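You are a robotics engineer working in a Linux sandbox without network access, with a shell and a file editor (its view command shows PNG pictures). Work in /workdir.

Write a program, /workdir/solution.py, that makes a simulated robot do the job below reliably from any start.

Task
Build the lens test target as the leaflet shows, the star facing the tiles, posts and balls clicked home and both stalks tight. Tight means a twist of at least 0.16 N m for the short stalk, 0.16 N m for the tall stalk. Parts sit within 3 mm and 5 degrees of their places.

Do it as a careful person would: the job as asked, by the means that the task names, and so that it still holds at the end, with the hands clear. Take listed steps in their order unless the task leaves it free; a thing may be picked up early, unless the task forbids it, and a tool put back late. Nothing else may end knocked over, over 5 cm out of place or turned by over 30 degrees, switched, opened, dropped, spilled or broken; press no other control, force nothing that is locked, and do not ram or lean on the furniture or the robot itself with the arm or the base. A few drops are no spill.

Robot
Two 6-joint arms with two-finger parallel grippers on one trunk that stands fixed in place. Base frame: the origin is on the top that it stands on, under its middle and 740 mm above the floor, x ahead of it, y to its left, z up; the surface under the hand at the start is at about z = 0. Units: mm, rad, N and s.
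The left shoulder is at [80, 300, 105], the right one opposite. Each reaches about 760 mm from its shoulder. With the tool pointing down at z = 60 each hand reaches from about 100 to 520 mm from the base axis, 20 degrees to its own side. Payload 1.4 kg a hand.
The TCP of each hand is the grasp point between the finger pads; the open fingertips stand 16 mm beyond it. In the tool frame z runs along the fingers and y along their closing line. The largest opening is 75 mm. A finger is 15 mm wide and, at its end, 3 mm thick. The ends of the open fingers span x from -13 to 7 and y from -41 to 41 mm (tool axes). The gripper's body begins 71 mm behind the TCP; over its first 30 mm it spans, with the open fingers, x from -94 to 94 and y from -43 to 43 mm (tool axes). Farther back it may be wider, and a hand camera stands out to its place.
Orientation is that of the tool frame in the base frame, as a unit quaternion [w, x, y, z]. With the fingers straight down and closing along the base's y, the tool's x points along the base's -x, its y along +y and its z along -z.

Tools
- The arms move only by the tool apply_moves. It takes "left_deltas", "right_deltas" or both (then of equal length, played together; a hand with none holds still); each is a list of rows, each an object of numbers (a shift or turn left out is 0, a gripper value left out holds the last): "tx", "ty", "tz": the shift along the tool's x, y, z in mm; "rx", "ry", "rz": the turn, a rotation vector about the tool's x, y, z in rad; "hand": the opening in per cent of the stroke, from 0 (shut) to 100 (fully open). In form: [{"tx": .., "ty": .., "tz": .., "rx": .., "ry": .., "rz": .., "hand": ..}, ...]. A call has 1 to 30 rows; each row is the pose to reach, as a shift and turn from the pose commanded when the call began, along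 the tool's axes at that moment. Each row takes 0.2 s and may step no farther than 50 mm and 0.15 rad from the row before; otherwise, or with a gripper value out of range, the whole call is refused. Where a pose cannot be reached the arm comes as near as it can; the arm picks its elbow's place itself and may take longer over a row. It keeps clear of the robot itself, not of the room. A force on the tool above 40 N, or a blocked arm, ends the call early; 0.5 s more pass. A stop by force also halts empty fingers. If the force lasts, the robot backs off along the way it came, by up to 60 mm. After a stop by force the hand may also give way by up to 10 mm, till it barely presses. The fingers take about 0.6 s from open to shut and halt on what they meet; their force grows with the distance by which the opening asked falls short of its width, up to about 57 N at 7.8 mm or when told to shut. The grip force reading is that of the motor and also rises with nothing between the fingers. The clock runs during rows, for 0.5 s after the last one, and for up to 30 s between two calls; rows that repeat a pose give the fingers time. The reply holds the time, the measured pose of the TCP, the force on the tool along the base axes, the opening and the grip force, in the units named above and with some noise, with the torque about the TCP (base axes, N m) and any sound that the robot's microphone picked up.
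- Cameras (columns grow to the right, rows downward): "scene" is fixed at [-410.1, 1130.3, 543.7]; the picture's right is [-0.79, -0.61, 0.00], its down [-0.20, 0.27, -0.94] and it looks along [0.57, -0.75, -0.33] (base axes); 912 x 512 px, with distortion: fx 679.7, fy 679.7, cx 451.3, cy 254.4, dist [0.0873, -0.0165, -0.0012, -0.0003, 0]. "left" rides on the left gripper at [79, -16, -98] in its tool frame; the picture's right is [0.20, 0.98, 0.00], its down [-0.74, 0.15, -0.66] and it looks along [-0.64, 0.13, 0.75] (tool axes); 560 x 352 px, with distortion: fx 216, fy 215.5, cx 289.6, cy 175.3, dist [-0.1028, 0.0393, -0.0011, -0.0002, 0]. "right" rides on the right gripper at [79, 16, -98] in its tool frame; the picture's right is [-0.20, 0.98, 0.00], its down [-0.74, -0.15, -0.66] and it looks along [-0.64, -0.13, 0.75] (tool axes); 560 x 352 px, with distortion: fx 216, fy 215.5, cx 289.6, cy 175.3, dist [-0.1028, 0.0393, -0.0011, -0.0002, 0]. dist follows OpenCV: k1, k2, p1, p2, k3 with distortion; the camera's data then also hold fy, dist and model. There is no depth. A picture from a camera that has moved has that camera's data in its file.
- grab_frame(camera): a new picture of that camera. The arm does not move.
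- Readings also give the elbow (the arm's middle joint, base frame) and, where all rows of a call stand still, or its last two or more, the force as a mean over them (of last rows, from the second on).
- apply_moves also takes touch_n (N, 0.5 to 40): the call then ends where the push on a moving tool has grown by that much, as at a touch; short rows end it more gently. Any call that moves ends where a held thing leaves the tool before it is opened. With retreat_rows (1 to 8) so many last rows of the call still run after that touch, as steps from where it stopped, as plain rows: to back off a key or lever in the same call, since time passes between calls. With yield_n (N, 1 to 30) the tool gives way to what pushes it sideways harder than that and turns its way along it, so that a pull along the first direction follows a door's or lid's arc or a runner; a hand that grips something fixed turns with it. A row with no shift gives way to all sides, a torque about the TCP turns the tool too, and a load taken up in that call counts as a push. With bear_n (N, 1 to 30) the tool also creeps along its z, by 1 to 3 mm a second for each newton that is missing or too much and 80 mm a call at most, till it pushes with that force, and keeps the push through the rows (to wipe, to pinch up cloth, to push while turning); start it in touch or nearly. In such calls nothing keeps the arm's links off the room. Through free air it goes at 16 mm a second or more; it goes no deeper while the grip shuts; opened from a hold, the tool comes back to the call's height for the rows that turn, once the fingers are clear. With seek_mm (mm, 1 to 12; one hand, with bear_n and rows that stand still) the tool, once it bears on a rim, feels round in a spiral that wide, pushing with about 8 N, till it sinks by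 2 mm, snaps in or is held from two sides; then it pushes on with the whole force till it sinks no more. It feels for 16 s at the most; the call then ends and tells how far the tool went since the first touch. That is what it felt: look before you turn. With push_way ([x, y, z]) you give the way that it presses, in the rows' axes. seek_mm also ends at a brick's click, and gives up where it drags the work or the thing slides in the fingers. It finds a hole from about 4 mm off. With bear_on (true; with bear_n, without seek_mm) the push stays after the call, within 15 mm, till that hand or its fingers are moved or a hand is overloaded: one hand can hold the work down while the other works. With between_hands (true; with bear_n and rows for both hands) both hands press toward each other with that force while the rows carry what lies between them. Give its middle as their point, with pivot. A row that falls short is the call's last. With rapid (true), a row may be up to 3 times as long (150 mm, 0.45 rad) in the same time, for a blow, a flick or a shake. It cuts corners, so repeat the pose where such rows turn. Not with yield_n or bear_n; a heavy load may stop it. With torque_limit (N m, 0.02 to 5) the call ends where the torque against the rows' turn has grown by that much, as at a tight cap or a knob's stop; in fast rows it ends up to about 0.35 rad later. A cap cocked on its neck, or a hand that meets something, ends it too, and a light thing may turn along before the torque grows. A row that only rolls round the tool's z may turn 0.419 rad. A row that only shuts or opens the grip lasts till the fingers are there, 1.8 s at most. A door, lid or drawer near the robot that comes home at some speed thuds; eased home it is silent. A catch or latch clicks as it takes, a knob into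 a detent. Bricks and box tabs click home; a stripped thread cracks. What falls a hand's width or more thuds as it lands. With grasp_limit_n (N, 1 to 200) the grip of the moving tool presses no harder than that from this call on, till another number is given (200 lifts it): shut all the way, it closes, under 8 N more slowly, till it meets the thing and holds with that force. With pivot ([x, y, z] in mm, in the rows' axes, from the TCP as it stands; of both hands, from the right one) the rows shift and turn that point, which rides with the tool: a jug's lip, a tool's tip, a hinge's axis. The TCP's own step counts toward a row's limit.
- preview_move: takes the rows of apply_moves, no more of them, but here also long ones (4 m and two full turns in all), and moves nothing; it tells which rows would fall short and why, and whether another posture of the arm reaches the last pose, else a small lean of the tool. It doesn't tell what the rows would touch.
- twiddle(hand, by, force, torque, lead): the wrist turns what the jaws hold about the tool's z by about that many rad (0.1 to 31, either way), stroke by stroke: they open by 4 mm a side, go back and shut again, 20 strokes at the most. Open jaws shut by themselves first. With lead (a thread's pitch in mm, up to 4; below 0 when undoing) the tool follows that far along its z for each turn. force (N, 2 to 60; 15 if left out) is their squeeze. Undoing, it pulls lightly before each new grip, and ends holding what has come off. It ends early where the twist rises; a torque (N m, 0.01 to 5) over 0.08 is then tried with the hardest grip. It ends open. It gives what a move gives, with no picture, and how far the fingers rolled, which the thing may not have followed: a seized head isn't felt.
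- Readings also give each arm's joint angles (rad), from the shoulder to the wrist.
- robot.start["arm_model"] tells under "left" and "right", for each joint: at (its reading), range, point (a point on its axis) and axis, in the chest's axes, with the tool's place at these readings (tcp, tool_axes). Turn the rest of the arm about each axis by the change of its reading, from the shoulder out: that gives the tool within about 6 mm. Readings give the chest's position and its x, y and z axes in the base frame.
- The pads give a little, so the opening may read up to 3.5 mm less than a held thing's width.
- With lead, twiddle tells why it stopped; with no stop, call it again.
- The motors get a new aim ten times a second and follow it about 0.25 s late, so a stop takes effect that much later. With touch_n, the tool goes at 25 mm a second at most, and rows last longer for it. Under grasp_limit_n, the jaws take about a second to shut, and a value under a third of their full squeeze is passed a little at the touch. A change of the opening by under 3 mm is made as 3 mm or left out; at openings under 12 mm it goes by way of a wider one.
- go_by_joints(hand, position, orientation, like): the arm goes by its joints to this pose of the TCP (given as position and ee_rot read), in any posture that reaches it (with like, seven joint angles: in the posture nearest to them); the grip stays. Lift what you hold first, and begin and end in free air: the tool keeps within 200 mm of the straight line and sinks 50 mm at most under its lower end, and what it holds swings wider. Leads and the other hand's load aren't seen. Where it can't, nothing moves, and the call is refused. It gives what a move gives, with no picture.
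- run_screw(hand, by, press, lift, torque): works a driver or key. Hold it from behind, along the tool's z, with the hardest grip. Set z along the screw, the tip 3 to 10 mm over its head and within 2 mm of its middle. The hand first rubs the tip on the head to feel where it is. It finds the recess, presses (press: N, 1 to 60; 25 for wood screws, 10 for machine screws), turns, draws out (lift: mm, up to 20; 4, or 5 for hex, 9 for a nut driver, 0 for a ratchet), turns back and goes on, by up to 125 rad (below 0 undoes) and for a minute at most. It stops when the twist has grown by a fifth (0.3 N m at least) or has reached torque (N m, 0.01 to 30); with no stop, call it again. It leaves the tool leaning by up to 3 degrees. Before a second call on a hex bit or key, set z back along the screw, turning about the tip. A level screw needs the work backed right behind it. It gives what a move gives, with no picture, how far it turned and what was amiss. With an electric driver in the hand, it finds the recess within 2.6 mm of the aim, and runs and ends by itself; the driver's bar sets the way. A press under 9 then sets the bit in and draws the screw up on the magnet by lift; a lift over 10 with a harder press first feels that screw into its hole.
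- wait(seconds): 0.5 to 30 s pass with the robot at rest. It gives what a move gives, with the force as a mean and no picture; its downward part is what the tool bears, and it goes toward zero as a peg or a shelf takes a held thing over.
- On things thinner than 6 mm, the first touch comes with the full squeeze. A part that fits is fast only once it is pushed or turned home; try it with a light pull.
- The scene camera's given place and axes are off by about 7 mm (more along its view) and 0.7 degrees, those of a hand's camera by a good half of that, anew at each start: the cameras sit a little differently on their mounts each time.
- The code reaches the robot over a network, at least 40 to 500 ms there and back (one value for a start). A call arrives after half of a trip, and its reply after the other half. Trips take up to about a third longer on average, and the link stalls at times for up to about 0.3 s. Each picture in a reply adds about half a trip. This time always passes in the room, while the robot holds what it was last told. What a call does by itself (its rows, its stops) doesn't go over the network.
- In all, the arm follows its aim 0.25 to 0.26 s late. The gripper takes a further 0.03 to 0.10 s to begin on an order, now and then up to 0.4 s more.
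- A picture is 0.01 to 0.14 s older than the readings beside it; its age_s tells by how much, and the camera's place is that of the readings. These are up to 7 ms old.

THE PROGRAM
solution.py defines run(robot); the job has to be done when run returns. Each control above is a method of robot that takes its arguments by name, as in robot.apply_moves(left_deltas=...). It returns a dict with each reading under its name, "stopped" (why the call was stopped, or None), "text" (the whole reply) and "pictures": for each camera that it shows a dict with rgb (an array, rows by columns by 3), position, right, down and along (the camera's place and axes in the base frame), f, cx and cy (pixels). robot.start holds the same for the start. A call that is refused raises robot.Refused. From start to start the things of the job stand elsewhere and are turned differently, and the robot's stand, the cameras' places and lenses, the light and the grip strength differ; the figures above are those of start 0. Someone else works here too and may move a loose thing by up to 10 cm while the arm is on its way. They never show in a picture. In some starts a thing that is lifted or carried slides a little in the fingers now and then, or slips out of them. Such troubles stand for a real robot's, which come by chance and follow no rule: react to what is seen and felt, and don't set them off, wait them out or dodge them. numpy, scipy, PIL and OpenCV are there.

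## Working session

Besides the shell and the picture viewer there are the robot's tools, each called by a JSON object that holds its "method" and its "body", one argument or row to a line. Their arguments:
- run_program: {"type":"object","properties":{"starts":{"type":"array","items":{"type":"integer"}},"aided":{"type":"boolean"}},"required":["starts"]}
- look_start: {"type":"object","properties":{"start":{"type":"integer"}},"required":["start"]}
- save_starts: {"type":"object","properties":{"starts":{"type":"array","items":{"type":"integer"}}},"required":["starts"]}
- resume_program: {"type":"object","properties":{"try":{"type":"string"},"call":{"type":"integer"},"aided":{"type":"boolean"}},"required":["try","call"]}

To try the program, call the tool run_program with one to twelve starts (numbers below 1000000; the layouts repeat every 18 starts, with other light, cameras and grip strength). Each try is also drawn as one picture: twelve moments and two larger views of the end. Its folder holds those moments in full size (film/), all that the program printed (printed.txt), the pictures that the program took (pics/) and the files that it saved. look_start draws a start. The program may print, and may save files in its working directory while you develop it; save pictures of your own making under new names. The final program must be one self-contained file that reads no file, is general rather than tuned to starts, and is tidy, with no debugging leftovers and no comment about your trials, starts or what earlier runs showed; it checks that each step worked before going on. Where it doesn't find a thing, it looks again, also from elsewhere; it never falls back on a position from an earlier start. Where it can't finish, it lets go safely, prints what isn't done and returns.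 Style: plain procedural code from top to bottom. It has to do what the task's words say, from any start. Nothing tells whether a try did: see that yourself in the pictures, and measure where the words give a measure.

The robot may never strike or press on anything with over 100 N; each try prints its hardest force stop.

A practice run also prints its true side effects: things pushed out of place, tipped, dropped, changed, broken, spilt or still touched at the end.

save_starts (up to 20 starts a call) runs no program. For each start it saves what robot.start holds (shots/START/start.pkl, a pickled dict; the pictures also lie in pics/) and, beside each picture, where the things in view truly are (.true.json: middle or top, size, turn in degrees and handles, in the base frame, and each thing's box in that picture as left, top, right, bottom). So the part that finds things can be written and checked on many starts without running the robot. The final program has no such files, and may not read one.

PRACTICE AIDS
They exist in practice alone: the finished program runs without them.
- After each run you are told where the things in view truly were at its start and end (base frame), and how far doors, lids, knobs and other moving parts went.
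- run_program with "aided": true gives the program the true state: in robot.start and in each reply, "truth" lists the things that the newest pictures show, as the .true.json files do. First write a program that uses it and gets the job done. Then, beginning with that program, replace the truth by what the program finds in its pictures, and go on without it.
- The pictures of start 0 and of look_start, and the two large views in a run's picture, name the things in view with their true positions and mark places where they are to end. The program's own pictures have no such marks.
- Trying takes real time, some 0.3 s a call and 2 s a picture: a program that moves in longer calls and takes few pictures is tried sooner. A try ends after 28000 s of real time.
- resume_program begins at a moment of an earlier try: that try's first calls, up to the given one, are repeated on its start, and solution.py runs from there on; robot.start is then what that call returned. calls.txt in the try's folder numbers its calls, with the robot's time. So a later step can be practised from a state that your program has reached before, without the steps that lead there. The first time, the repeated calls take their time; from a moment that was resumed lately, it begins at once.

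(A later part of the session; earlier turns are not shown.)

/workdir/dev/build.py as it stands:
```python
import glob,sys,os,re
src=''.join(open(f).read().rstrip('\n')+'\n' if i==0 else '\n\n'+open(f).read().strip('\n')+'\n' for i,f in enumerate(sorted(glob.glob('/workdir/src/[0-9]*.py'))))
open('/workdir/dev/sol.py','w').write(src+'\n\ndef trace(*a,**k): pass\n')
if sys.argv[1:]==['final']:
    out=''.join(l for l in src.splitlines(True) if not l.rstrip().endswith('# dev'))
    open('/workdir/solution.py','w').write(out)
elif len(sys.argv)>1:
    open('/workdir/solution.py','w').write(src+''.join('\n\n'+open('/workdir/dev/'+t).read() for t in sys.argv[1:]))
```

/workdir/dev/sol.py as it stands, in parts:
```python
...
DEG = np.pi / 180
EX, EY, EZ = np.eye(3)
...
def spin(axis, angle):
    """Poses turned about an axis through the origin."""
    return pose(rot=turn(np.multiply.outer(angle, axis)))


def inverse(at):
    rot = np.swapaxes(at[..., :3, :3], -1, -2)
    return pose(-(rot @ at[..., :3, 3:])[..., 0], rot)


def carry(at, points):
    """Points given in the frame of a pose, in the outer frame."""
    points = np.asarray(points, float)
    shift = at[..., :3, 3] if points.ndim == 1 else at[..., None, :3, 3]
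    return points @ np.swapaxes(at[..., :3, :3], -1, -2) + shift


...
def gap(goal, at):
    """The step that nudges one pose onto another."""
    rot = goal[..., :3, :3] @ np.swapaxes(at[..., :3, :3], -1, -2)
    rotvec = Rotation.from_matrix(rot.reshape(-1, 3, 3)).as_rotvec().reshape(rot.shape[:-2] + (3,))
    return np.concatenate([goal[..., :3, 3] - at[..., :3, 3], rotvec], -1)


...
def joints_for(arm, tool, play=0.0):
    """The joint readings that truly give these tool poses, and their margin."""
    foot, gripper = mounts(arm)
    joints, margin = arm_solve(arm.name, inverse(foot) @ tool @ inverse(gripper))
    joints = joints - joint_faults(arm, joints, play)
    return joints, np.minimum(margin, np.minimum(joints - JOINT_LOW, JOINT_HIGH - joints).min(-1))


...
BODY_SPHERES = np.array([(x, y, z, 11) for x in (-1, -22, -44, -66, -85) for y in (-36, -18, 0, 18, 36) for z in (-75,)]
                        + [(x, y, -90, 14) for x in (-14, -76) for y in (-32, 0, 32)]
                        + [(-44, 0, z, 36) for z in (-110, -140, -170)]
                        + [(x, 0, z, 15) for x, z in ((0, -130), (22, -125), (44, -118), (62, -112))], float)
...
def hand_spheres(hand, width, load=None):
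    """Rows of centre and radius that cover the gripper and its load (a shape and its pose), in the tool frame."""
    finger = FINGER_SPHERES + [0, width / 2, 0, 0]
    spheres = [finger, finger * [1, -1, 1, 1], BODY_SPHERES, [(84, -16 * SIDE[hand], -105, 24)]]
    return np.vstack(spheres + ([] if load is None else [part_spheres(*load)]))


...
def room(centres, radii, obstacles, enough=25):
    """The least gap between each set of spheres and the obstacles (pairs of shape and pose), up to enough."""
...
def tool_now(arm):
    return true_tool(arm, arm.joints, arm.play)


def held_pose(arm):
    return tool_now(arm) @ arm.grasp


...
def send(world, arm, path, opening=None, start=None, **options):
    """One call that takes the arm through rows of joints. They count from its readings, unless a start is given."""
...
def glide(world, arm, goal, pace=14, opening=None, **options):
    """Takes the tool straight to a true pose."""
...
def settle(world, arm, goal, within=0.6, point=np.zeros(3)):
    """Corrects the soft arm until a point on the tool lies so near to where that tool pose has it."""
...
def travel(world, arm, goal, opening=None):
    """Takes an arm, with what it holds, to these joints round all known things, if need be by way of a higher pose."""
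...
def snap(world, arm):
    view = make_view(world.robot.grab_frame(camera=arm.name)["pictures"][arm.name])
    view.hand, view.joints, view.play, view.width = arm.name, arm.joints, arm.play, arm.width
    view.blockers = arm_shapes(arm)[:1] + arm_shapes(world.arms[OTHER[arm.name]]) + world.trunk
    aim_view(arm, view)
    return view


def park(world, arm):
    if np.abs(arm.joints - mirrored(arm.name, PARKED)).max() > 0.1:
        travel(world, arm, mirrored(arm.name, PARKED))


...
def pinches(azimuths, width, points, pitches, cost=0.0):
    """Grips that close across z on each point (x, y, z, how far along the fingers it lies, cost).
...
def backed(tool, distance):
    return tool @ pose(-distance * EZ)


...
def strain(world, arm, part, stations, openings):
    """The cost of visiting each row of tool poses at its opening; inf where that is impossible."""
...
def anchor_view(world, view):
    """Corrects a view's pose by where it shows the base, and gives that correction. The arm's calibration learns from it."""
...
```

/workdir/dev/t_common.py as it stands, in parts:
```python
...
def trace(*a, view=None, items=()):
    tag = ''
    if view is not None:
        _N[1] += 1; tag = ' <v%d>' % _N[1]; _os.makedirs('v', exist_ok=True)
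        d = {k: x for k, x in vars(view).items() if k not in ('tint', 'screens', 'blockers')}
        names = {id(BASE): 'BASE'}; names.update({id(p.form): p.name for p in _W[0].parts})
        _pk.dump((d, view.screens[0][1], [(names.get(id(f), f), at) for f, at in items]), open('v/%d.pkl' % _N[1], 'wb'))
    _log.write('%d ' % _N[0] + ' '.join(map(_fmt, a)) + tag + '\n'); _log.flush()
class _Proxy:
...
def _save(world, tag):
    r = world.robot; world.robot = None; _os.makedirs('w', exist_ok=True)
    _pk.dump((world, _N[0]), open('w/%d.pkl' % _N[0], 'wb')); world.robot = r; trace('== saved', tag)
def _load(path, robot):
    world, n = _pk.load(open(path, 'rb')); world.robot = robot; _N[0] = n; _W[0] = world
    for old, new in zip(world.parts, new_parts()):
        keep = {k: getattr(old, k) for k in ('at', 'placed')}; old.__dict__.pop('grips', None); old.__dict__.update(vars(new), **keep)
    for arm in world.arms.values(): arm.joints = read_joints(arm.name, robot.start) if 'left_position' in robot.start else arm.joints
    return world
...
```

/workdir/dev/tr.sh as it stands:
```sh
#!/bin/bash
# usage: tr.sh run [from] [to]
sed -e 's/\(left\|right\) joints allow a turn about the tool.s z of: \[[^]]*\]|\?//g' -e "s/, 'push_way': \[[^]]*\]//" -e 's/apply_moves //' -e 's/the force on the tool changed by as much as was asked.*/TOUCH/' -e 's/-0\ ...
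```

View /tmp/a.png

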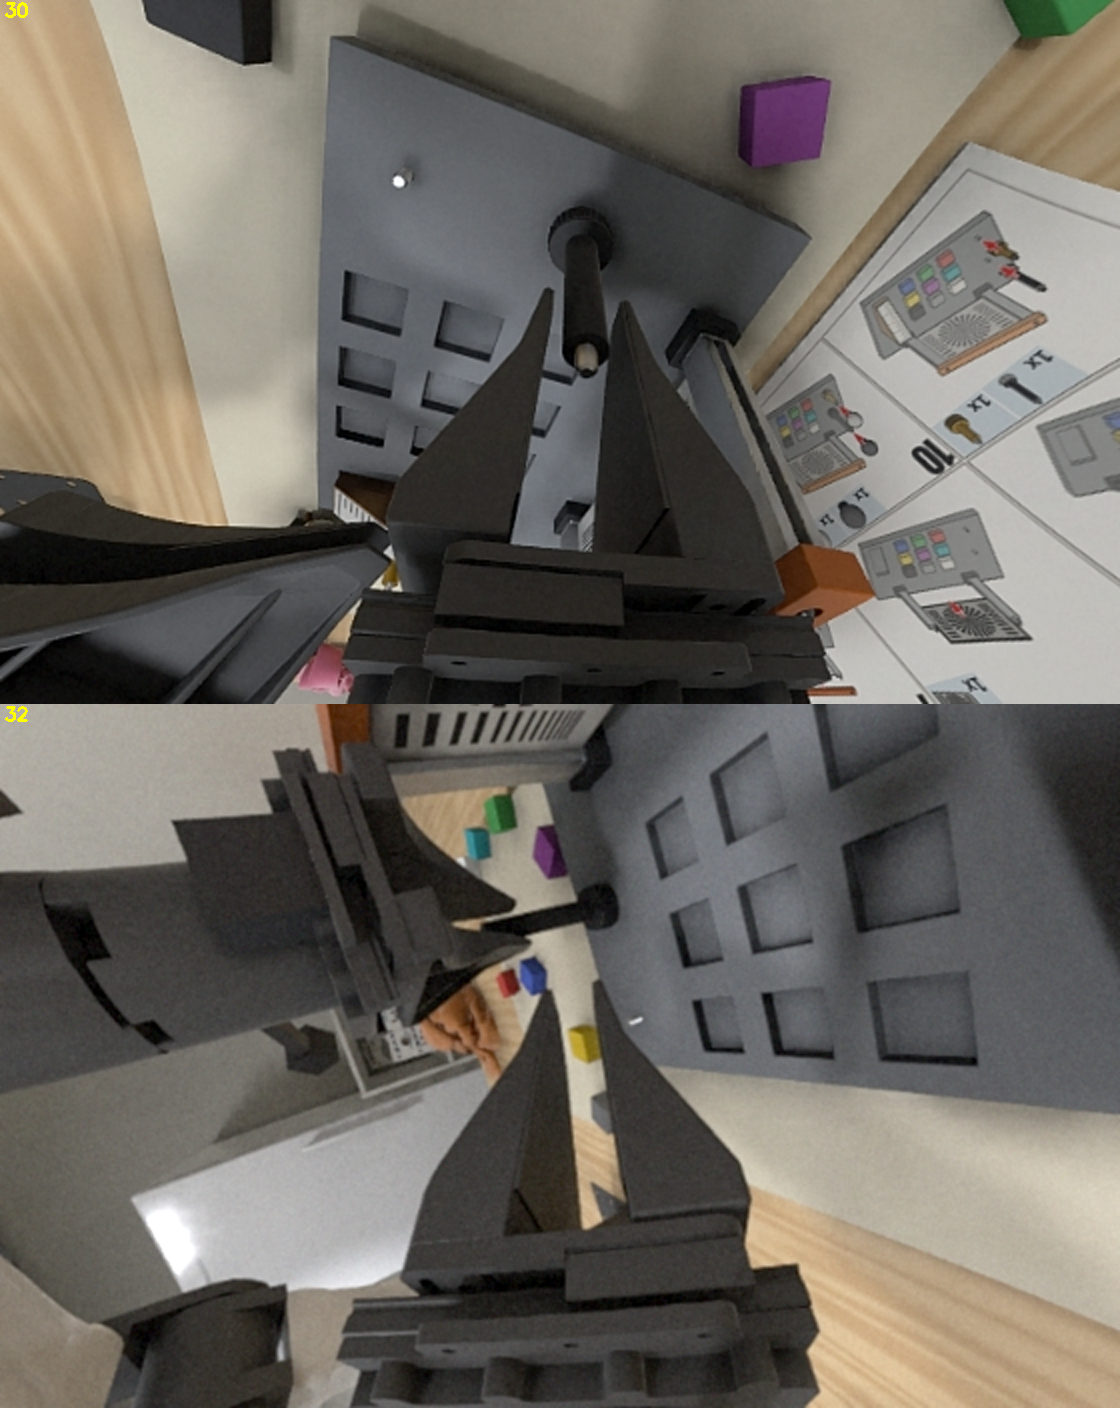

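```bash
cd /workdir/dev; cat > t_stalk.py <<'E'
import traceback as _tb
def run(robot):
    robot=_Proxy(robot)
    world=_load('/workdir/runs/021_start5/w/491.pkl',robot)
    arm=world.arms['left'];other=world.arms['right'];part=arm.load
    try:
        seat=world.base@part.seat
        goal=held_pose(arm)@spin(EZ,38*DEG);grasp=arm.grasp
        def rows(a,b,n): return joints_for(arm,goal@spin(EZ,-np.linspace(a,b,n)*DEG)@inverse(grasp))[0]
        def steps(now,ss):
            out=[]
            for s in ss:
                r=send(world,arm,rows(now,now+s,3)[1:],start=arm.aim);now+=s
                trace(now,'at',-gap(tool_now(arm)@grasp,goal)[5]/DEG,'Mz',r['left_moment'][2],'F',arm.force,'lag',(arm.joints-arm.aim)[3:]*1000,r['left_grip_force'],r['left_width'],[l for l in r['text'].splitlines() if 'heard' in l])
            return now
        arm.aim=arm.joints;width=arm.width
        send(world,arm,[arm.aim],width+9,start=arm.aim)
        send(world,arm,rows(38,0,12),start=arm.aim)
        steps(0,[4]*12)
        arm.load=None;part.at=seat;part.placed=True
        glide(world,arm,backed(tool_now(arm),35))
        park(world,other)
        at=np.array([g[0] for g in pinches((0,),25.6,[(0,0,9,9,0)],[-40,-30,-20,20,30,40])])
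        poses=seat@spin(EZ,np.arange(24)*15*DEG)
        tools=(poses[:,None]@at).reshape(-1,4,4)
        turned=(poses[:,None]@spin(EZ,-40*DEG)@at).reshape(-1,4,4)
        costs=strain(world,arm,part,np.stack([tools,turned,backed(tools,20),backed(tools,40)],1),np.full(len(tools),40.))
        sp=hand_spheres('left',40)
        own=room(carry(tools,BODY_SPHERES[:,:3]),BODY_SPHERES[:,3],[(part.form,seat)])
        costs+=np.where(own>8,0,np.inf)
        k=costs.argmin();trace('best',costs[k],k//12,k%12,own[k],np.isfinite(costs).sum(),tools[k][:3,2])
        travel(world,arm,joints_for(arm,backed(tools[k],40))[0],40)
        patch=anchor_view(world,snap(world,arm))
        tool=inverse(patch)@tools[k]
        glide(world,arm,backed(tool,15));settle(world,arm,backed(tool,15),1.6);glide(world,arm,tool,5);settle(world,arm,tool,1.2)
        trace('foot',view=snap(world,arm),items=[(part.form,inverse(patch)@seat)])
        goal=inverse(patch)@seat;grasp=inverse(tool)@goal
        steps(0,[4]*5)
        send(world,arm,rows(20,0,6),start=arm.aim)
        send(world,arm,[arm.aim],0,start=arm.aim)
        _save(world,'gripped')
        now=steps(0,[2]*20)
        steps(now,[-2]*8)
    except Exception:
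        trace(_tb.format_exc().replace('\n','\n%d '%_N[0]))
    _save(world,'end')
E
python3 build.py t_common.py t_stalk.py
```

```text
(no output)
```

{"method": "resume_program", "body": {
  "try": "021_start5",
  "call": 491
}}

```text
start 5: the program ran to its end; ended at 895 s after 58 calls; force stops 0; side effects: tgt tall is still touched; picture: runs/023_start5/film.png
truly, at the start (base frame, mm): target base middle [380.0, 30.0, 24.0], turned -90.0 degrees; white tile middle [505.0, 424.0, 17.0], turned -108.0 degrees; grey tile middle [223.0, 254.0, 17.0], turned -27.0 degrees; black tile middle [238.0, 174.0, 17.0], turned 178.0 degrees; teal tile middle [513.0, 369.0, 17.0], turned 149.0 degrees; purple tile middle [443.0, 213.0, 17.0], turned -59.0 degrees; yellow tile middle [290.0, 255.0, 17.0], turned 170.0 degrees; red tile middle [363.0, 416.0, 17.0], turned 8.0 degrees; green tile middle [506.0, 288.0, 17.0], turned -105.0 degrees; blue tile middle [361.0, 329.0, 17.0], turned -133.0 degrees; star chart middle [482.0, -240.0, 59.0], turned -90.0 degrees; focus ramp middle [343.0, -325.0, 42.0], turned 88.0 degrees; grooved post middle [420.0, -170.0, 74.0], turned -90.0 degrees; grooved post middle [420.0, -235.0, 74.0], turned -90.0 degrees; short stalk middle [345.0, -170.0, 35.0], turned -90.0 degrees; mirror ball middle [275.0, -183.0, 25.0], turned 77.0 degrees
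truly, at the end (base frame, mm): target base middle [380.0, 30.0, 24.0], turned -90.0 degrees; grey tile middle [223.0, 254.0, 17.0], turned -27.0 degrees; black tile middle [238.0, 174.0, 17.0], turned 178.0 degrees; teal tile middle [513.0, 369.0, 17.0], turned 149.0 degrees; purple tile middle [443.0, 213.0, 17.0], turned -59.0 degrees; yellow tile middle [290.0, 255.0, 17.0], turned 170.0 degrees; red tile middle [363.0, 416.0, 17.0], turned 8.0 degrees; green tile middle [506.0, 288.0, 17.0], turned -105.0 degrees; blue tile middle [361.0, 329.0, 17.0], turned -133.0 degrees; star chart middle [460.0, 29.0, 93.0], turned -90.0 degrees; orange rail middle [461.0, 30.0, 152.0], turned -90.0 degrees; focus ramp middle [345.0, -84.0, 55.0], turned -90.0 degrees; grooved post middle [460.0, 115.0, 94.0], turned -89.0 degrees; grooved post middle [460.0, -55.0, 94.0], turned -90.0 degrees; short stalk middle [345.0, -170.0, 35.0], turned -90.0 degrees; mirror ball middle [275.0, -183.0, 25.0], turned 77.0 degrees
```

```bash
cd /workdir/dev; W=170 ./tr.sh 023_start5 | grep -v 'first\|  >' 
```

```text
494 4 at 3.40 Mz 05 F [-4.3 2.1 -2.1] lag [1.9 -3.2 9.1] 0.10 20.70 []
495 8 at 7.12 Mz 03 F [3.9 -3.7 1.3] lag [3.5 -5.4 13.4] 0.10 20.70 []
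496 12 at 11.24 Mz 03 F [4.6 -2.4 1.8] lag [7.7 -7.4 9.3] 0.10 20.70 []
497 16 at 14.92 Mz 04 F [4.8 -3.1 1.8] lag [8.4 -4.2 18.0] 0.10 20.70 []
498 20 at 19.38 Mz 04 F [5.5 -4.3 1.6] lag [4.3 -5.9 8.4] 0.10 20.70 []
499 24 at 23.33 Mz 08 F [5.6 -3.6 0.9] lag [3.2 -7.4 8.0] 00 20.70 []
500 28 at 27.11 Mz 05 F [3.1 -1.8 0.7] lag [13.5 -8.6 10.3] 00 20.70 []
501 32 at 31.30 Mz 05 F [5.8 -3.8 1.8] lag [5.2 -5.6 8.9] 00 20.70 []
502 36 at 35.13 Mz 02 F [2.1 -0.6 0.1] lag [7.3 -5.4 10.5] 00 20.70 []
503 40 at 39.20 Mz 08 F [2.4 -2.4 0.7] lag [5.5 -6.0 8.8] 0.10 20.70 []
504 44 at 43.09 Mz 03 F [1.8 0.1 -0.8] lag [6.9 -6.3 11.4] 00 20.70 []
505 48 at 47.10 Mz 05 F [3.4 -2.7 -1.0] lag [6.8 -6.3 11.6] 0.20 20.70 []
508 best 0.46 6 6 11.17 12 [0 -0.3 -0.9]
511 base 0.75 380 [-0.4 0 0.2 -0.2 0.1 -0.1] <v1>
512   settle [0.6 -1.1 -0.3] [-0.2 0 0]
513   settle [0.3 0.7 0.4] [-0.2 -0.1 -0.3]
514 foot <v2>
515 4 at 3.20 Mz 09 F [-5.4 0.7 1.4] lag [-10.4 2.0 17.8] 0.10 39.50 []
516 8 at 7.24 Mz 08 F [3.1 -0.9 1.8] lag [-8.9 -0.6 18.1] 0.10 39.80 []
517 12 at 11.38 Mz 09 F [-4.0 0.6 0.3] lag [-12.1 1.1 15.9] 0.20 39.50 []
518 16 at 15.14 Mz 06 F [-5.4 0.5 -0.1] lag [-11.3 -3.8 18.4] 0.10 39.80 []
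519 20 at 19.25 Mz 09 F [-5.1 0.8 -0.2] lag [-8.7 -4.3 14.5] 0.50 39.80 []
521 == saved gripped
522 2 at 1.09 Mz 0.23 F [-5.6 2.4 4.2] lag [-4.0 5.5 20.8] 57.00 23.80 []
523 4 at 2.67 Mz 0.16 F [-4.7 2.2 2.6] lag [-5.9 7.0 29.0] 57.60 23.50 []
524 6 at 4.67 Mz 0.26 F [-5.3 3.1 4.9] lag [-7.4 7.9 29.2] 57.10 23.50 []
525 8 at 6.26 Mz 0.24 F [-4.9 0.8 2.7] lag [-11.5 5.4 34.1] 57.30 23.50 []
526 10 at 8.47 Mz 0.25 F [-5.4 0.8 2.2] lag [-6.5 5.5 29.9] 57.30 23.50 []
527 12 at 10.19 Mz 0.22 F [-1.9 0.7 2.4] lag [-6.1 5.1 35.2] 57.20 23.50 []
528 14 at 12.23 Mz 0.32 F [-6.2 1.3 2.2] lag [-7.8 4.4 33.9] 57.00 23.50 []
529 16 at 14.11 Mz 0.26 F [-6.1 0.4 1.5] lag [-12.5 3.2 35.4] 56.80 23.50 []
530 18 at 15.87 Mz 0.31 F [-5.3 1.4 1.3] lag [-13.1 2.6 39.0] 56.80 23.50 []
531 20 at 17.78 Mz 0.53 F [-6.8 3.4 1.6] lag [-3.2 2.6 40.4] 56.90 23.50 []
532 22 at 19.25 Mz 0.62 F [-6.5 2.4 0.4] lag [0.4 4.2 49.7] 57.50 23.50 []
533 24 at 20.84 Mz 0.62 F [-5.8 1.6 1.1] lag [-1.0 6.6 57.5] 57.10 23.50 []
534 26 at 22.65 Mz 0.54 F [3.7 1.9 3.5] lag [-2.8 8.5 61.5] 57.10 23.80 []
535 28 at 25.44 Mz 0.53 F [-6.0 3.1 1.7] lag [5.3 9.2 47.6] 57.00 23.80 []
536 30 at 27.86 Mz 0.45 F [-6.3 2.1 1.1] lag [7.4 10.6 41.8] 56.70 24.10 []
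537 32 at 29.92 Mz 0.44 F [-6.9 3.2 0.7] lag [0.6 6.6 39.5] 56.80 24.10 []
538 34 at 31.95 Mz 0.37 F [-6.8 2.3 0.7] lag [-2.1 5.3 38.7] 57.00 24.10 []
539 36 at 34.34 Mz 0.35 F [0.8 0.4 2.2] lag [-1.1 2.8 30.8] 57.30 24.10 []
540 38 at 36.58 Mz 0.25 F [-6.0 3.7 0.1] lag [3.0 -0.2 25.9] 56.50 23.80 []
541 40 at 38.85 Mz 0.25 F [-6.9 2.8 0.7] lag [0.5 4.8 24.7] 57.10 23.80 []
542 38 at 38.55 Mz -0.33 F [7.6 -1.1 4.0] lag [4.8 5.0 -5.2] 57.50 23.80 []
543 36 at 36.65 Mz -0.28 F [7.0 -0.5 3.8] lag [0.3 4.6 -7.8] 57.20 23.80 []
544 34 at 34.95 Mz -0.26 F [2.5 1.2 2.7] lag [1.7 5.3 -11.1] 56.90 23.80 []
545 32 at 32.63 Mz -0.33 F [6.7 -1.0 3.6] lag [-2.7 4.4 -7.2] 57.30 23.80 []
546 30 at 30.93 Mz -0.31 F [2.6 0.4 2.4] lag [0.2 5.5 -12.7] 57.30 23.80 []
547 28 at 29.01 Mz -0.26 F [5.2 0.2 2.5] lag [-0.5 5.3 -12.5] 56.90 23.80 []
548 26 at 27.15 Mz -0.30 F [5.0 0.2 3.0] lag [2.2 5.6 -15.9] 57.50 23.80 []
549 24 at 25.35 Mz -0.24 F [5.3 -0.2 3.1] lag [3.8 6.5 -19.2] 56.70 23.80 []
549 == saved end
```

```bash
cd /workdir/dev; cat > t_stalk.py <<'E'
import traceback as _tb
def run(robot):
    robot=_Proxy(robot)
    world=_load('/workdir/runs/023_start5/w/549.pkl',robot)
    arm=world.arms['left'];other=world.arms['right'];part=world.parts[14]
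    try:
        seat=world.base@part.seat
        grasp=inverse(tool_now(arm))@seat@spin(EZ,-24*DEG);goal=seat
        def rows(a,b,n): return joints_for(arm,goal@spin(EZ,-np.linspace(a,b,n)*DEG)@inverse(grasp))[0]
        def steps(now,ss):
            out=[]
            for s in ss:
                r=send(world,arm,rows(now,now+s,3)[1:],start=arm.aim);now+=s
                out.append('%.0f:%.2f/%.1f%s'%(-gap(tool_now(arm)@grasp,goal)[5]/DEG,r['left_moment'][2],r['left_width'],''.join(l for l in r['text'].splitlines() if 'heard' in l)))
            trace(' '.join(out))
            return now
        def regrip(a,b):
            send(world,arm,[arm.aim],36,start=arm.aim)
            send(world,arm,rows(a,b,8),start=arm.aim)
            send(world,arm,[arm.aim],0,start=arm.aim)
        steps(24,[-4]*6)
        for _ in range(3): regrip(0,40);steps(40,[-4]*10)
        steps(0,[4]*10)
        for _ in range(4): regrip(40,0);steps(0,[4]*10)
    except Exception:
        trace(_tb.format_exc().replace('\n','\n%d '%_N[0]))
    _save(world,'end')
E
python3 build.py t_common.py t_stalk.py
```

```text
(no output)
```

{"method": "resume_program", "body": {
  "try": "023_start5",
  "call": 549
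}}

```text
start 5: the program ran to its end; ended at 1026 s after 107 calls; force stops 0; side effects: tgt tall is still touched; picture: runs/024_start5/film.png
truly, at the start (base frame, mm): target base middle [380.0, 30.0, 24.0], turned -90.0 degrees; white tile middle [505.0, 424.0, 17.0], turned -108.0 degrees; grey tile middle [223.0, 254.0, 17.0], turned -27.0 degrees; black tile middle [238.0, 174.0, 17.0], turned 178.0 degrees; teal tile middle [513.0, 369.0, 17.0], turned 149.0 degrees; purple tile middle [443.0, 213.0, 17.0], turned -59.0 degrees; yellow tile middle [290.0, 255.0, 17.0], turned 170.0 degrees; red tile middle [363.0, 416.0, 17.0], turned 8.0 degrees; green tile middle [506.0, 288.0, 17.0], turned -105.0 degrees; blue tile middle [361.0, 329.0, 17.0], turned -133.0 degrees; star chart middle [482.0, -240.0, 59.0], turned -90.0 degrees; focus ramp middle [343.0, -325.0, 42.0], turned 88.0 degrees; grooved post middle [420.0, -170.0, 74.0], turned -90.0 degrees; grooved post middle [420.0, -235.0, 74.0], turned -90.0 degrees; short stalk middle [345.0, -170.0, 35.0], turned -90.0 degrees; mirror ball middle [275.0, -183.0, 25.0], turned 77.0 degrees
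truly, at the end (base frame, mm): target base middle [380.0, 29.0, 24.0], turned -90.0 degrees; black tile middle [238.0, 174.0, 17.0], turned 178.0 degrees; purple tile middle [443.0, 213.0, 17.0], turned -59.0 degrees; yellow tile middle [290.0, 255.0, 17.0], turned 170.0 degrees; red tile middle [363.0, 416.0, 17.0], turned 8.0 degrees; green tile middle [506.0, 288.0, 17.0], turned -105.0 degrees; blue tile middle [361.0, 329.0, 17.0], turned -133.0 degrees; star chart middle [460.0, 29.0, 93.0], turned -90.0 degrees; orange rail middle [461.0, 30.0, 152.0], turned -90.0 degrees; focus ramp middle [345.0, -85.0, 55.0], turned -90.0 degrees; grooved post middle [460.0, 114.0, 94.0], turned -89.0 degrees; grooved post middle [460.0, -56.0, 94.0], turned -90.0 degrees; short stalk middle [345.0, -170.0, 35.0], turned -90.0 degrees; mirror ball middle [275.0, -183.0, 25.0], turned 77.0 degrees; tall stalk middle [385.0, 142.0, 73.0], turned 178.0 degrees; grey ball middle [249.0, -294.0, 25.0], turned -4.0 degrees
```

```bash
cd /workdir/dev; W=270 ./tr.sh 024_start5 | grep -v 'first\|  >' 
```

```text
555 20:-0.18/23.8 16:-0.18/23.8 12:09/23.8 8:05/23.8 4:09/23.8 0:-0.11/23.8
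568 36:08/23.5 32:0.01/23.5 28:04/23.5 24:06/23.5 20:05/23.5 16:03/23.5 12:05/23.5 7:05/23.5 4:08/23.5 -0:04/23.5
581 36:05/23.8 32:04/23.8 28:05/23.8 24:09/23.8 20:02/23.8 16:08/23.8 12:04/23.8 8:04/23.8 4:05/23.8 -1:02/23.8
594 36:-0.10/23.8 32:04/23.8 28:06/23.8 24:-0.10/23.8 20:06/23.8 15:08/23.8 12:03/23.8 8:06/23.8 4:05/23.8 0:-0.10/23.8
604 3:0.05/23.8 7:0.05/23.8 11:0.07/23.8 15:0.09/23.8 19:0.06/23.8 23:0.07/23.8 27:0.07/23.8 31:0.04/23.8 35:0.07/23.8 39:0.06/23.8
617 3:0.07/23.8 7:0.06/23.8 11:0.05/23.8 15:0.08/23.8 19:0.09/23.8 23:0.10/23.8 27:0.11/23.8 31:0.14/23.8 34:0.12/23.8 39:0.10/23.8
630 3:0.07/23.5 7:0.08/23.5 11:0.06/23.5 15:0.06/23.5 19:0.06/23.5 23:0.11/23.5 27:0.10/23.5 31:0.13/23.5 35:0.07/23.5 38:0.16/23.5
643 3:0.05/23.8 7:0.04/23.8 11:0.05/23.8 15:0.07/23.8 19:0.16/23.8 23:0.18/23.5 27:0.17/23.5 30:0.25/23.5 34:0.29/23.5 38:0.37/23.5
656 3:0.23/23.8 7:0.22/23.5 10:0.30/23.5 14:0.30/23.5 17:0.56/23.5 21:0.64/23.8 26:0.49/24.1 30:0.39/24.1 34:0.30/23.8 39:0.23/23.8
656 == saved end
```

```bash
cd /workdir; cat src/74_search.py; sed -n 1,200p src/72_base.py
```

```text
# ---------------------------------------------------------------- finding the parts

CELL = 3.0
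LEVELS = (7, 20, 45, 75, 100)


def floor_at(world, points):
    """The height of the table, the mat or the plate under points."""
    local = carry(inverse(world.base), points)[..., :2]
    on_mat, on_plate = (((local > form.low[:2]) & (local < form.high[:2])).all(-1) for form in (MAT, BASE))
    return np.where(on_plate, BASE_TOP, MAT_TOP * on_mat)


def known_things(world, without=None):
    """What may hide a part: pairs of shape and pose."""
    return [(form, world.base) for form in (BASE, HOLDERS, LEAFLET)] + loose_things(world, without)


def likeness(tint, colour):
    """From 0 to 1: how like a colour, and how unlike the bare mat and table, the tints are."""
    def near(name):
        mean, spread = np.array(COLOURS[name], np.float32)
        return np.exp(-((((tint - mean) / spread) ** 2).sum(-1) / 5) ** 2)

    return near(colour) * (1 - np.maximum(near("mat"), near("table")))


def tint_map(world, views, low, high, screens):
    """The median tints that the views show, past the screens, at points on some levels over the floor."""
    grid = level_grid(CELL, low, high)
    grid[..., 2] = floor_at(world, grid)
    images, levels = [tints(view, world.arms[view.hand].white, screens) for view in views], []
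    for height in LEVELS:
        rows = []
        for strip in np.array_split(grid + height * EZ, 4):
            stack = np.sort([tints_at(view, image, strip) for view, image in zip(views, images)], 0)
            count = np.isfinite(stack).sum(0, keepdims=True)
            middle = sum(np.take_along_axis(stack, index, 0)[0] for index in ((count - 1) // 2, count // 2)) / 2
            rows.append(np.where(count[0] > 1, middle, 0))
        levels.append(np.concatenate(rows))
    return Record(points=grid, tints=levels)


def resting(form, rest):
    """The tilted shape with its middle over the origin and its lowest point on z = 0."""
    lowest = min(carry(rest, piece.corners)[:, 2].min() - piece.bevel for piece in form.solids)
    return shifted(rest, -np.r_[carry(rest, form.centre)[:2], lowest])


def candidates(chart, part, count=3):
    """The poses in which the part's sections best match the map, for each way that it can lie."""
    form, found = part.form, []
    colours = sorted({piece.colour for piece in form.solids} - {None})
    fields = {colour: [likeness(tint, colour) for tint in chart.tints] for colour in colours}
    patch = level_grid(CELL / 2, [-form.radius - 12] * 2, [form.radius + 12] * 2).reshape(-1, 3)
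    for rest in (resting(form, rest) for rest in part.rests):
        local = carry(inverse(rest), np.concatenate([patch + height * EZ for height in LEVELS]))
        away, sections = distances(form, local, 20).reshape(len(LEVELS), -1), []
        for colour in colours:
            own = distances(shape([piece for piece in form.solids if piece.colour == colour]), local, 20).reshape(away.shape)
            inside, around = own < 1, (away > 6) & (own < 14)
            values = (inside / (inside.sum() + 1) - 0.6 * around / (around.sum() + 1)) / len(colours)
            sections += [(field, patch[row != 0], row[row != 0]) for field, row in zip(fields[colour], values) if row.any()]
        yaws = np.arange(0, 2 * np.pi, 7 / form.radius) if tilt(rest) > 0.1 or not form.round_z else [0]
        best, best_yaw = np.zeros((2,) + chart.points.shape[:2])
        for yaw in yaws:
            score = sum(swept(*section, yaw, CELL) for section in sections)
            best, best_yaw = np.maximum(score, best), np.where(score > best, yaw, best_yaw)
        for _ in range(count):
            cell = np.unravel_index(best.argmax(), best.shape)
            found.append((best[cell], pose(chart.points[cell], turn(best_yaw[cell] * EZ)) @ rest))
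            best[np.linalg.norm(chart.points - chart.points[cell], axis=-1) < 20] = 0
    top = max(score for score, _ in found)
    return [at for score, at in found if score > max(0.08, 0.5 * top)]


def colour_match(form, at, views, screens):
    """From 0 to 1: how well the views show the colours of the shape's solids, and show them nowhere round it."""
    matches, spills = [], [0.0]
    painted = [piece for piece in form.solids if piece.colour]
    for piece in painted:
        middle = piece.corners.mean(0)
        inner = middle + 6 * np.vstack([np.eye(3), -np.eye(3)]) if piece.ball else middle + 0.6 * (piece.corners - middle)
        others = [(shape([other]), at) for other in painted if other.colour != piece.colour]
        points, values = carry(at, inner), []
        for view in views:
            values.extend(likeness(tints_at(view, view.tint, points[unscreened(view, points, screens + others)]), piece.colour))
        matches.append((np.nansum(values) + 0.5) / (np.isfinite(values).sum() + 1))
    for view in views:
        points, ways, _, contour = seen_edges(view, form, at, screens)
        points, ways = carry(at, points[contour]), ways[contour] @ at[:3, :3].T
        beyond = points + np.cross(ways, view.at[:3, 3] - points) * 3.5 / view.lens[0]
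        tint = tints_at(view, view.tint, beyond[unscreened(view, beyond, screens + [(form, at)], 0)])
        spills.extend(np.max([likeness(tint, piece.colour) for piece in painted], 0))
    return np.mean(matches) * (1 - np.nanmean(spills)) ** 2


def best_views(world, views, form, at, screens, count):
    """The views that show a shape largest."""
    sizes = [len(seen_edges(view, form, at, screens)[0]) / np.linalg.norm(view.at[:3, 3] - carry(at, form.centre)) ** 2
             for view in views]
    chosen = [views[index] for index in np.argsort(sizes)[::-1][:count] if sizes[index] > 0.2 * max(sizes)]
    for view in chosen:
        if not hasattr(view, "tint"):
            view.tint = tints(view, world.arms[view.hand].white)
    return chosen


def rivals(world, part, at):
    """The poses that are easily mistaken for this one."""
    form, middle = part.form, carry(at, part.form.centre)
    if part.kind not in ("tile", "ball"):
        length = at[:3, np.argmax(form.high - form.low)]
        turned = [at @ spin(EZ, angle * DEG) for angle in (45, 90, 135)] if part.kind == "post" else []
        return turned + [shifted(at, length * slide) for slide in (-15, -7, 7, 15) if abs(length[2]) < 0.7]
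    spot = pose([*middle[:2], floor_at(world, middle)])
    yaws = (0, 30, 60, 90, 120, 150) if part.kind == "tile" else range(0, 360, 40)
    return [spot @ spin(EZ, yaw * DEG) @ resting(form, rest) for rest in part.rests
            for yaw in (yaws if tilt(rest) > 0.1 else yaws[:1 if form.round_z else 3])]


def appraise(world, part, starts, views, prior=belief((6, 6, 4), (5, 5, 15)), slack=1.2, rounds=3):
    """Fits a part from several first poses, then from the rivals of the best.
    Gives the result whose edges and colours agree best, with that score."""
    screens, best = known_things(world, part), Record(score=0.0)
    for _ in range(rounds):
        before = best.score
        for at in starts:
            near = best_views(world, views, part.form, at, screens, 5)
            result = fit_shape(part.form, at, near, (7, 5, 3, 2), prior, None, screens, slack)
            if result.support > best.score and room(carry(result.at, part.form.centre)[None], np.zeros(1), screens) > 0:
                result.colour = colour_match(part.form, result.at, near, screens)
                result.score = result.support * (0.2 + 0.8 * result.colour) * result.count / (result.count + 20)
                best = result if result.score > best.score else best
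        if best.score < before + 0.03 or best.score > 0.7:
            return best
        starts = rivals(world, part, best.at)
    return best


# ---------------------------------------------------------------- finding the base and calibrating on it

def measure_mount(arm, views):
    """Finds from the fingers' outline how the camera sits on the gripper."""
    views = [Record(**dict(vars(view), at=camera_mount(arm.name), screens=[])) for view in views]
    same = [view for view in views if abs(view.width - views[0].width) < 0.5][:3]
    anchor, prior = np.eye(4), belief(4, 0.4)
    starts = pose(list(itertools.product((-4, 0, 4), (-3, 3), (-4, 0, 4))))
    at = fits(fingers(arm.name, views[0].width), starts, same, (12, 8, 5, 3), prior, anchor).at
    for view in views:
        result = fit_shape(fingers(arm.name, view.width), at, [view], (3, 2), prior, anchor)
        if result.support > 0.5:
            at, anchor, prior = result.at, result.at, prior + result.info
    arm.mount = inverse(at) @ camera_mount(arm.name)


def level_grid(step, low, high):
    x, y = np.meshgrid(np.arange(low[0], high[0], step), np.arange(low[1], high[1], step), indexing="ij")
    return np.stack([x, y, 0 * x], -1).astype(float)


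def tints(view, white=(0, 0), screens=()):
    """A picture as brightness against the table, redness and blueness against the white, and roughness.
    It holds NaN where the robot or the screens hide the table."""
    height, width = view.rgb.shape[:2]
    spots = np.stack(np.meshgrid(np.arange(1.5, width, 4), np.arange(1.5, height, 4)), -1)
    flat = (spots - view.lens[2:]) / view.lens[:2]
    for _ in range(4):
        flat = flat + 0.8 * (spots - pixels(view, flat)) / view.lens[:2]
    rays = np.dstack([flat, np.ones(flat.shape[:2])]).reshape(-1, 3) @ view.at[:3, :3].T
    ground = view.at[:3, 3] + rays * view.at[2, 3] / np.maximum(-rays[:, 2:], 0.1)
    clear = unscreened(view, ground, view.screens + list(screens), 2).reshape(spots.shape[:2])
    table = clear & (np.abs(ground - [280, 0, 0]) < [340, 760, 1]).all(1).reshape(clear.shape)
    red, green, blue = cv2.split(np.log(cv2.GaussianBlur(view.rgb.astype(np.float32), (0, 0), 0.8) + 3))
    level = np.percentile(green[2::4, 2::4][table if table.any() else ~table], 65)
    rough = cv2.blur(np.abs(green - cv2.blur(green, (5, 5))), (5, 5))
    image = np.dstack([green - level, red - green - white[0], blue - green - white[1], rough]).astype(np.float32)
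    image[cv2.resize(clear.astype(np.float32), (width, height)) < 0.9] = np.nan
    return image


def tints_at(view, image, points):
    spots, inside = project(view, points, 1)
    return np.where(inside[..., None], read_at(image, spots), np.nan)


def mean_seen(values, least=0.3):
    """The mean over the first axis of all that is not NaN."""
    return np.nansum(values, 0) / (np.isfinite(values).sum(0) + least)


def swept(field, points, values, yaw, step):
    """For each cell of a level field, the sum of the values times the field at the points round it."""
    cells = np.round(points[:, :2] @ turn(yaw * EZ)[:2, :2].T / step).astype(int)
    half = np.abs(cells).max()
    kernel = np.zeros((2 * half + 1, 2 * half + 1), np.float32)
    np.add.at(kernel, tuple((cells + half).T), values)
    return cv2.filter2D(field.astype(np.float32), -1, kernel, borderType=cv2.BORDER_CONSTANT)


def plate_likeness(image):
    """The plate is darker and less red than the table and the mat."""
    return np.clip(-2 * (image[..., :1] + image[..., 1:2]), 0, 1)


def guess_base(views):
    """The place of the plate, as far as uncalibrated views tell it."""
    grid = level_grid(6, (60, -660), (660, 660)) + BASE_TOP * EZ
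    dark = mean_seen(np.array([plate_likeness(tints_at(view, tints(view), grid))[..., 0] for view in views]))
    patch = level_grid(3, (-135, -185), (136, 186)).reshape(-1, 3)
    inside = (np.abs(patch[:, :2]) < BASE.high[:2]).all(1)
    yaws = np.arange(-40, 41, 4) * DEG
    scores = np.array([swept(dark, patch, np.where(inside, 1 / inside.sum(), -1 / (~inside).sum()), yaw, 6) for yaw in yaws])
    yaw, i, j = np.unravel_index(scores.argmax(), scores.shape)
    return pose(grid[i, j], turn(yaws[yaw] * EZ))


def likely_turns(view, base):
    """The few poses of the base, turned about the camera, whose outline best parts dark from light."""
    edge = BASE.solids[0].edges[::3]
    edge = edge[np.abs(edge[:, 2] + 0.4) < 0.01]
    outward = edge[:, 6:9] * [1, 1, 0] + edge[:, 9:12] * [1, 1, 0]
    steps = itertools.product(np.arange(-0.14, 0.15, 0.02), np.arange(-0.14, 0.15, 0.02), np.arange(-0.2, 0.21, 0.04))
    poses = view.at @ pose(rot=turn(list(steps))) @ inverse(view.at) @ base
    image = plate_likeness(tints(view))
    inner, outer = (tints_at(view, image, carry(poses, edge[:, :3] + out * outward))[..., 0] for out in (-7, 14))
    return poses[np.argsort(-mean_seen((inner - outer).T, 8))[[0, 4, 12]]]


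def sight_base(world, arm, view, wide=False):
    """Fits the base in one view. A good fit joins the arm's sightings."""
    aim_view(arm, view)
    prior, screens = belief(15, 3), loose_things(world)
    if len(seen_edges(view, BASE, world.base, screens)[0]) < (200 if wide else 60):
        return
    if wide:
        result = fits(BASE, likely_turns(view, world.base), [view], (10, 7, 5, 3, 2), prior)
    else:
        result = fit_shape(BASE, world.base, [view], (6, 4, 3, 2), prior, None, screens)
    if result.support > 0.45 and result.count >= 60:
        arm.sightings.append(Record(joints=view.joints, play=view.play, base=world.base, seen=inverse(view.at) @ result.at,
                                    noise=np.linalg.inv(result.info + prior)))


def resight(world, views, wide=False):
    """Calibrates both arms anew on these views."""
    for arm in world.arms.values():
        arm.sightings = []
        for view in views:
            if view.hand == arm.name:
                sight_base(world, arm, view, wide)
        calibrate(arm)
    for view in views:
        aim_view(world.arms[view.hand], view)


def calibrate_on_base(world, views):
    """Finds the base, and with it the faults of both arms and the colour of the mat in their cameras."""
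    world.base = guess_base(views)
    for wide in (True, True, False):
        resight(world, views, wide)
        drift = np.mean([gap(mounts(arm)[0] @ world.base, world.base) for arm in world.arms.values()], 0)
        world.base[:] = nudge(world.base, -drift * [1, 1, 0, 0, 0, 1])
        for arm in world.arms.values():
            calibrate(arm)
    for view in views:
        aim_view(world.arms[view.hand], view)
    mat = level_grid(10, MAT.low + 20, MAT.high - 20).reshape(-1, 3) + MAT.high[2] * EZ
    mat = carry(world.base, mat[np.abs(mat[:, 1]) > BASE.high[1] + 30])
    for arm in world.arms.values():
        arm.white = np.nanmedian(np.vstack([tints_at(view, tints(view), mat) for view in views if view.hand == arm.name]), 0)[1:3]
```

```bash
cd /workdir; cat src/40_vision.py; grep -h seated runs/0{09,11,14}*/trace.txt | sed 's/-0\.0 /0 /g' | cut -c1-110
```

```text
# ---------------------------------------------------------------- fitting shapes to pictures

def make_view(picture):
    axes = np.array([picture["right"], picture["down"], picture["along"]]).T
    return Record(rgb=np.asarray(picture["rgb"], np.uint8), at=pose(picture["position"], Rotation.from_matrix(axes).as_matrix()),
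                  lens=np.array([picture["f"], picture.get("fy", picture["f"]), picture["cx"], picture["cy"]], float),
                  bend=np.asarray(picture.get("dist", np.zeros(5)), float), screens=[])


def pixels(view, flat):
    """Pixels of points on the camera's plane at distance 1."""
    k1, k2, p1, p2, k3 = view.bend
    x, y = flat[..., 0], flat[..., 1]
    square = x * x + y * y
    gain = 1 + square * (k1 + square * (k2 + square * k3)) + 2 * (p1 * y + p2 * x)
    return np.stack([x * gain + p2 * square, y * gain + p1 * square], -1) * view.lens[:2] + view.lens[2:]


def project(view, points, border=4):
    """Pixels of points, and which of them lie in the picture."""
    local = (points - view.at[:3, 3]) @ view.at[:3, :3]
    flat = np.clip(local[..., :2] / np.maximum(local[..., 2:], 1), -2, 2)
    spots = pixels(view, flat)
    size = np.array(view.rgb.shape[1::-1])
    return spots, (local[..., 2] > 15) & ((spots > border) & (spots < size - 1 - border)).all(-1)


def read_at(image, spots):
    """An image's values at any array of pixels."""
    flat = spots.reshape(-1, 2).astype(np.float32)
    padded = np.resize(flat, (len(flat) // 1024 + 1, 1024, 2)) if len(flat) else np.zeros((1, 1, 2), np.float32)
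    values = cv2.remap(image, padded, None, cv2.INTER_LINEAR, borderMode=cv2.BORDER_REPLICATE)
    return values.reshape((-1,) + image.shape[2:])[:len(flat)].reshape(spots.shape[:-1] + image.shape[2:]).astype(np.float32)


def unscreened(view, points, screens, grow=1.0):
    """Which points the camera sees past the screens (pairs of shape and pose)."""
    seen = np.ones(len(points), bool)
    for form, at in screens if len(points) else ():
        back = inverse(at)
        seen &= ~screened(form, carry(back, view.at[:3, 3]), carry(back, points), grow)
    return seen


def seen_edges(view, form, at, screens=()):
    """The edge points of a shape that a view should show, in the shape's frame."""
    eye = carry(inverse(at), view.at[:3, 3])
    points, ways, shades, contour = outline(form, eye, view.lens[0])
    keep = np.flatnonzero(project(view, carry(at, points))[1])
    if len(form.solids) > 1 and len(keep):
        keep = keep[~screened(form, eye, eye + (points[keep] - eye) * (3 if form.silhouette else 1), -0.25)]
    keep = keep[unscreened(view, carry(at, points[keep]), view.screens + list(screens))]
    return points[keep], ways[keep], shades[keep], contour[keep]


def find_edges(view, points, ways, shades, reach):
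    """Searches across each expected edge. Gives the normal of the plane through the camera and the edge found,
    scaled so that it measures pixels, and a weight for how clear that edge is."""
    rot, focal = view.at[:3, :3], view.lens[0]
    local, ways = (points - view.at[:3, 3]) @ rot, ways @ rot
    flat = local[:, :2] / local[:, 2:]
    along = unit(ways[:, :2] - flat * ways[:, 2:])
    across = np.c_[-along[:, 1], along[:, 0]]
    offsets = np.arange(-reach - 1.5, reach + 1.51, 0.5)
    grid = across[:, None, None] * offsets[:, None, None] + along[:, None, None] * np.array([-1.2, 0, 1.2])[:, None]
    profile = read_at(view.rgb, pixels(view, flat[:, None, None] + grid / focal)).mean(2)
    slope = (profile[:, 4:] + profile[:, 3:-1] - profile[:, 1:-3] - profile[:, :-4]) / 2
    strength = np.where(shades[:, None] != 0, np.maximum(slope.mean(2) * shades[:, None], 0), np.sqrt((slope ** 2).mean(2)))
    middle, offsets = strength[:, 1:-1], offsets[3:-3]
    merit = ((middle >= strength[:, :-2]) & (middle > strength[:, 2:])) * np.sqrt(middle) * np.exp(-(offsets / reach) ** 2 / 1.3)
    best, index = merit.argmax(1), np.arange(len(points))
    before, peak, after = (strength[index, best + k] for k in range(3))
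    found = offsets[best] + np.clip(0.25 * (before - after) / np.minimum(before - 2 * peak + after, -1e-6), -0.5, 0.5)
    normals = np.c_[across, -(across * flat).sum(1) - found / focal] * focal / local[:, 2:]
    return normals @ rot.T, (merit.max(1) > 0) * np.clip((peak - 2.5) / 7, 0, 1)


def belief(shift, angle):
    """The information of a pose known to so many mm and degrees along the outer axes."""
    return np.diag(1 / np.r_[np.ones(3) * shift, np.ones(3) * angle * DEG] ** 2)


def carried_over(lever):
    """Turns a small step of a pose into the step at a point that lies a lever away."""
    return np.block([[np.eye(3), np.cross(lever, np.eye(3))], [np.zeros((3, 3)), np.eye(3)]])


EDGE_NOISE = 0.7


def fit_shape(form, at, views, reaches, prior, anchor=None, screens=(), slack=0.01):
    """Moves a shape until its edges meet those in the views, searching by each of the reaches (pixels) in turn.

    The prior ties its middle to the anchor (its first pose, if none is given); slack is how far each camera may lie off.
    The result holds the pose, the information won, the number of edge points in view and the share that was met."""
    anchor = at if anchor is None else anchor
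    offsets = np.zeros((len(views), 3))
    result = Record(at=at, info=np.zeros((6, 6)), count=0, support=0.0)
    for reach in reaches:
        looks = []
        for view, offset in zip(views, offsets):
            points, ways, shades, _ = seen_edges(view, form, shifted(at, offset), screens)
            if len(points) > 3:
                normals, weights = find_edges(view, carry(at, points) + offset, ways @ at[:3, :3].T, shades, reach)
                looks.append((points, normals, normals @ view.at[:3, 3], weights, offset))
        if not looks:
            return result
        if form.round_z:
            axis = np.r_[0, 0, 0, at[:3, 2]]
            anchor = pose(anchor[:3, 3], swing(at[:3, 2], anchor[:3, 2]) @ at[:3, :3])
        for _ in range(3):
            lever = carried_over(at[:3, :3] @ form.centre)
            tie = lever.T @ prior @ lever + (1e8 * np.outer(axis, axis) if form.round_z else 0)
            pull = lever.T @ prior @ gap(anchor @ pose(form.centre), at @ pose(form.centre))
            info, met, updates = 0, [], []
            for points, normals, levels, weights, offset in looks:
                levers = points @ at[:3, :3].T
                misses = ((levers + at[:3, 3] + offset) * normals).sum(1) - levels
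                slopes = np.c_[normals, np.cross(levers, normals)]
                trusted = slopes.T * weights / (1 + (2.5 * misses / reach) ** 2) ** 2 / EDGE_NOISE ** 2
                own, push = trusted @ slopes, -trusted @ misses
                give = np.linalg.inv(own[:3, :3] + np.eye(3) / slack ** 2)
                free = give @ (push[:3] - offset / slack ** 2)
                info, pull = info + own - own[:, :3] @ give @ own[:3], pull + push - own[:, :3] @ free
                met.extend(weights * np.exp(-(misses / 0.9) ** 2))
                updates.append((offset, free, give @ own[:3]))
            step = np.linalg.solve(info + tie, pull)
            at = nudge(at, step)
            for offset, free, coupling in updates:
                offset += free - coupling @ step
        result = Record(at=at, info=info, count=len(met), support=np.mean(met))
    return result


def fits(form, starts, views, reaches, prior, anchor=None, screens=()):
    """The best supported of the fits from several first poses."""
    results = [fit_shape(form, at, views, reaches, prior, anchor, screens) for at in starts]
    return max(results, key=lambda result: result.support)
79 seated right post 0.18 [-4.0 1.0 0.3 0.0 0.8 -2.5] <v8>
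75 seated right post 0.16 [-2.1 0.3 0.1 -0.1 0.8 -1.9] <v8>
103 seated left post 0.25 [0.9 0.1 -0.7 -0.2 -0.2 -0.9] <v8>
183 seated star chart 0.33 [0.0 0 0.0 0 0 0.1] <v24>
205 seated rail 0.53 [0.4 1.1 0.4 0 0.4 0.1] <v32>
243 seated ramp 0.23 [0.0 1.2 0 1.7 2.8 -0.4] <v41>
```

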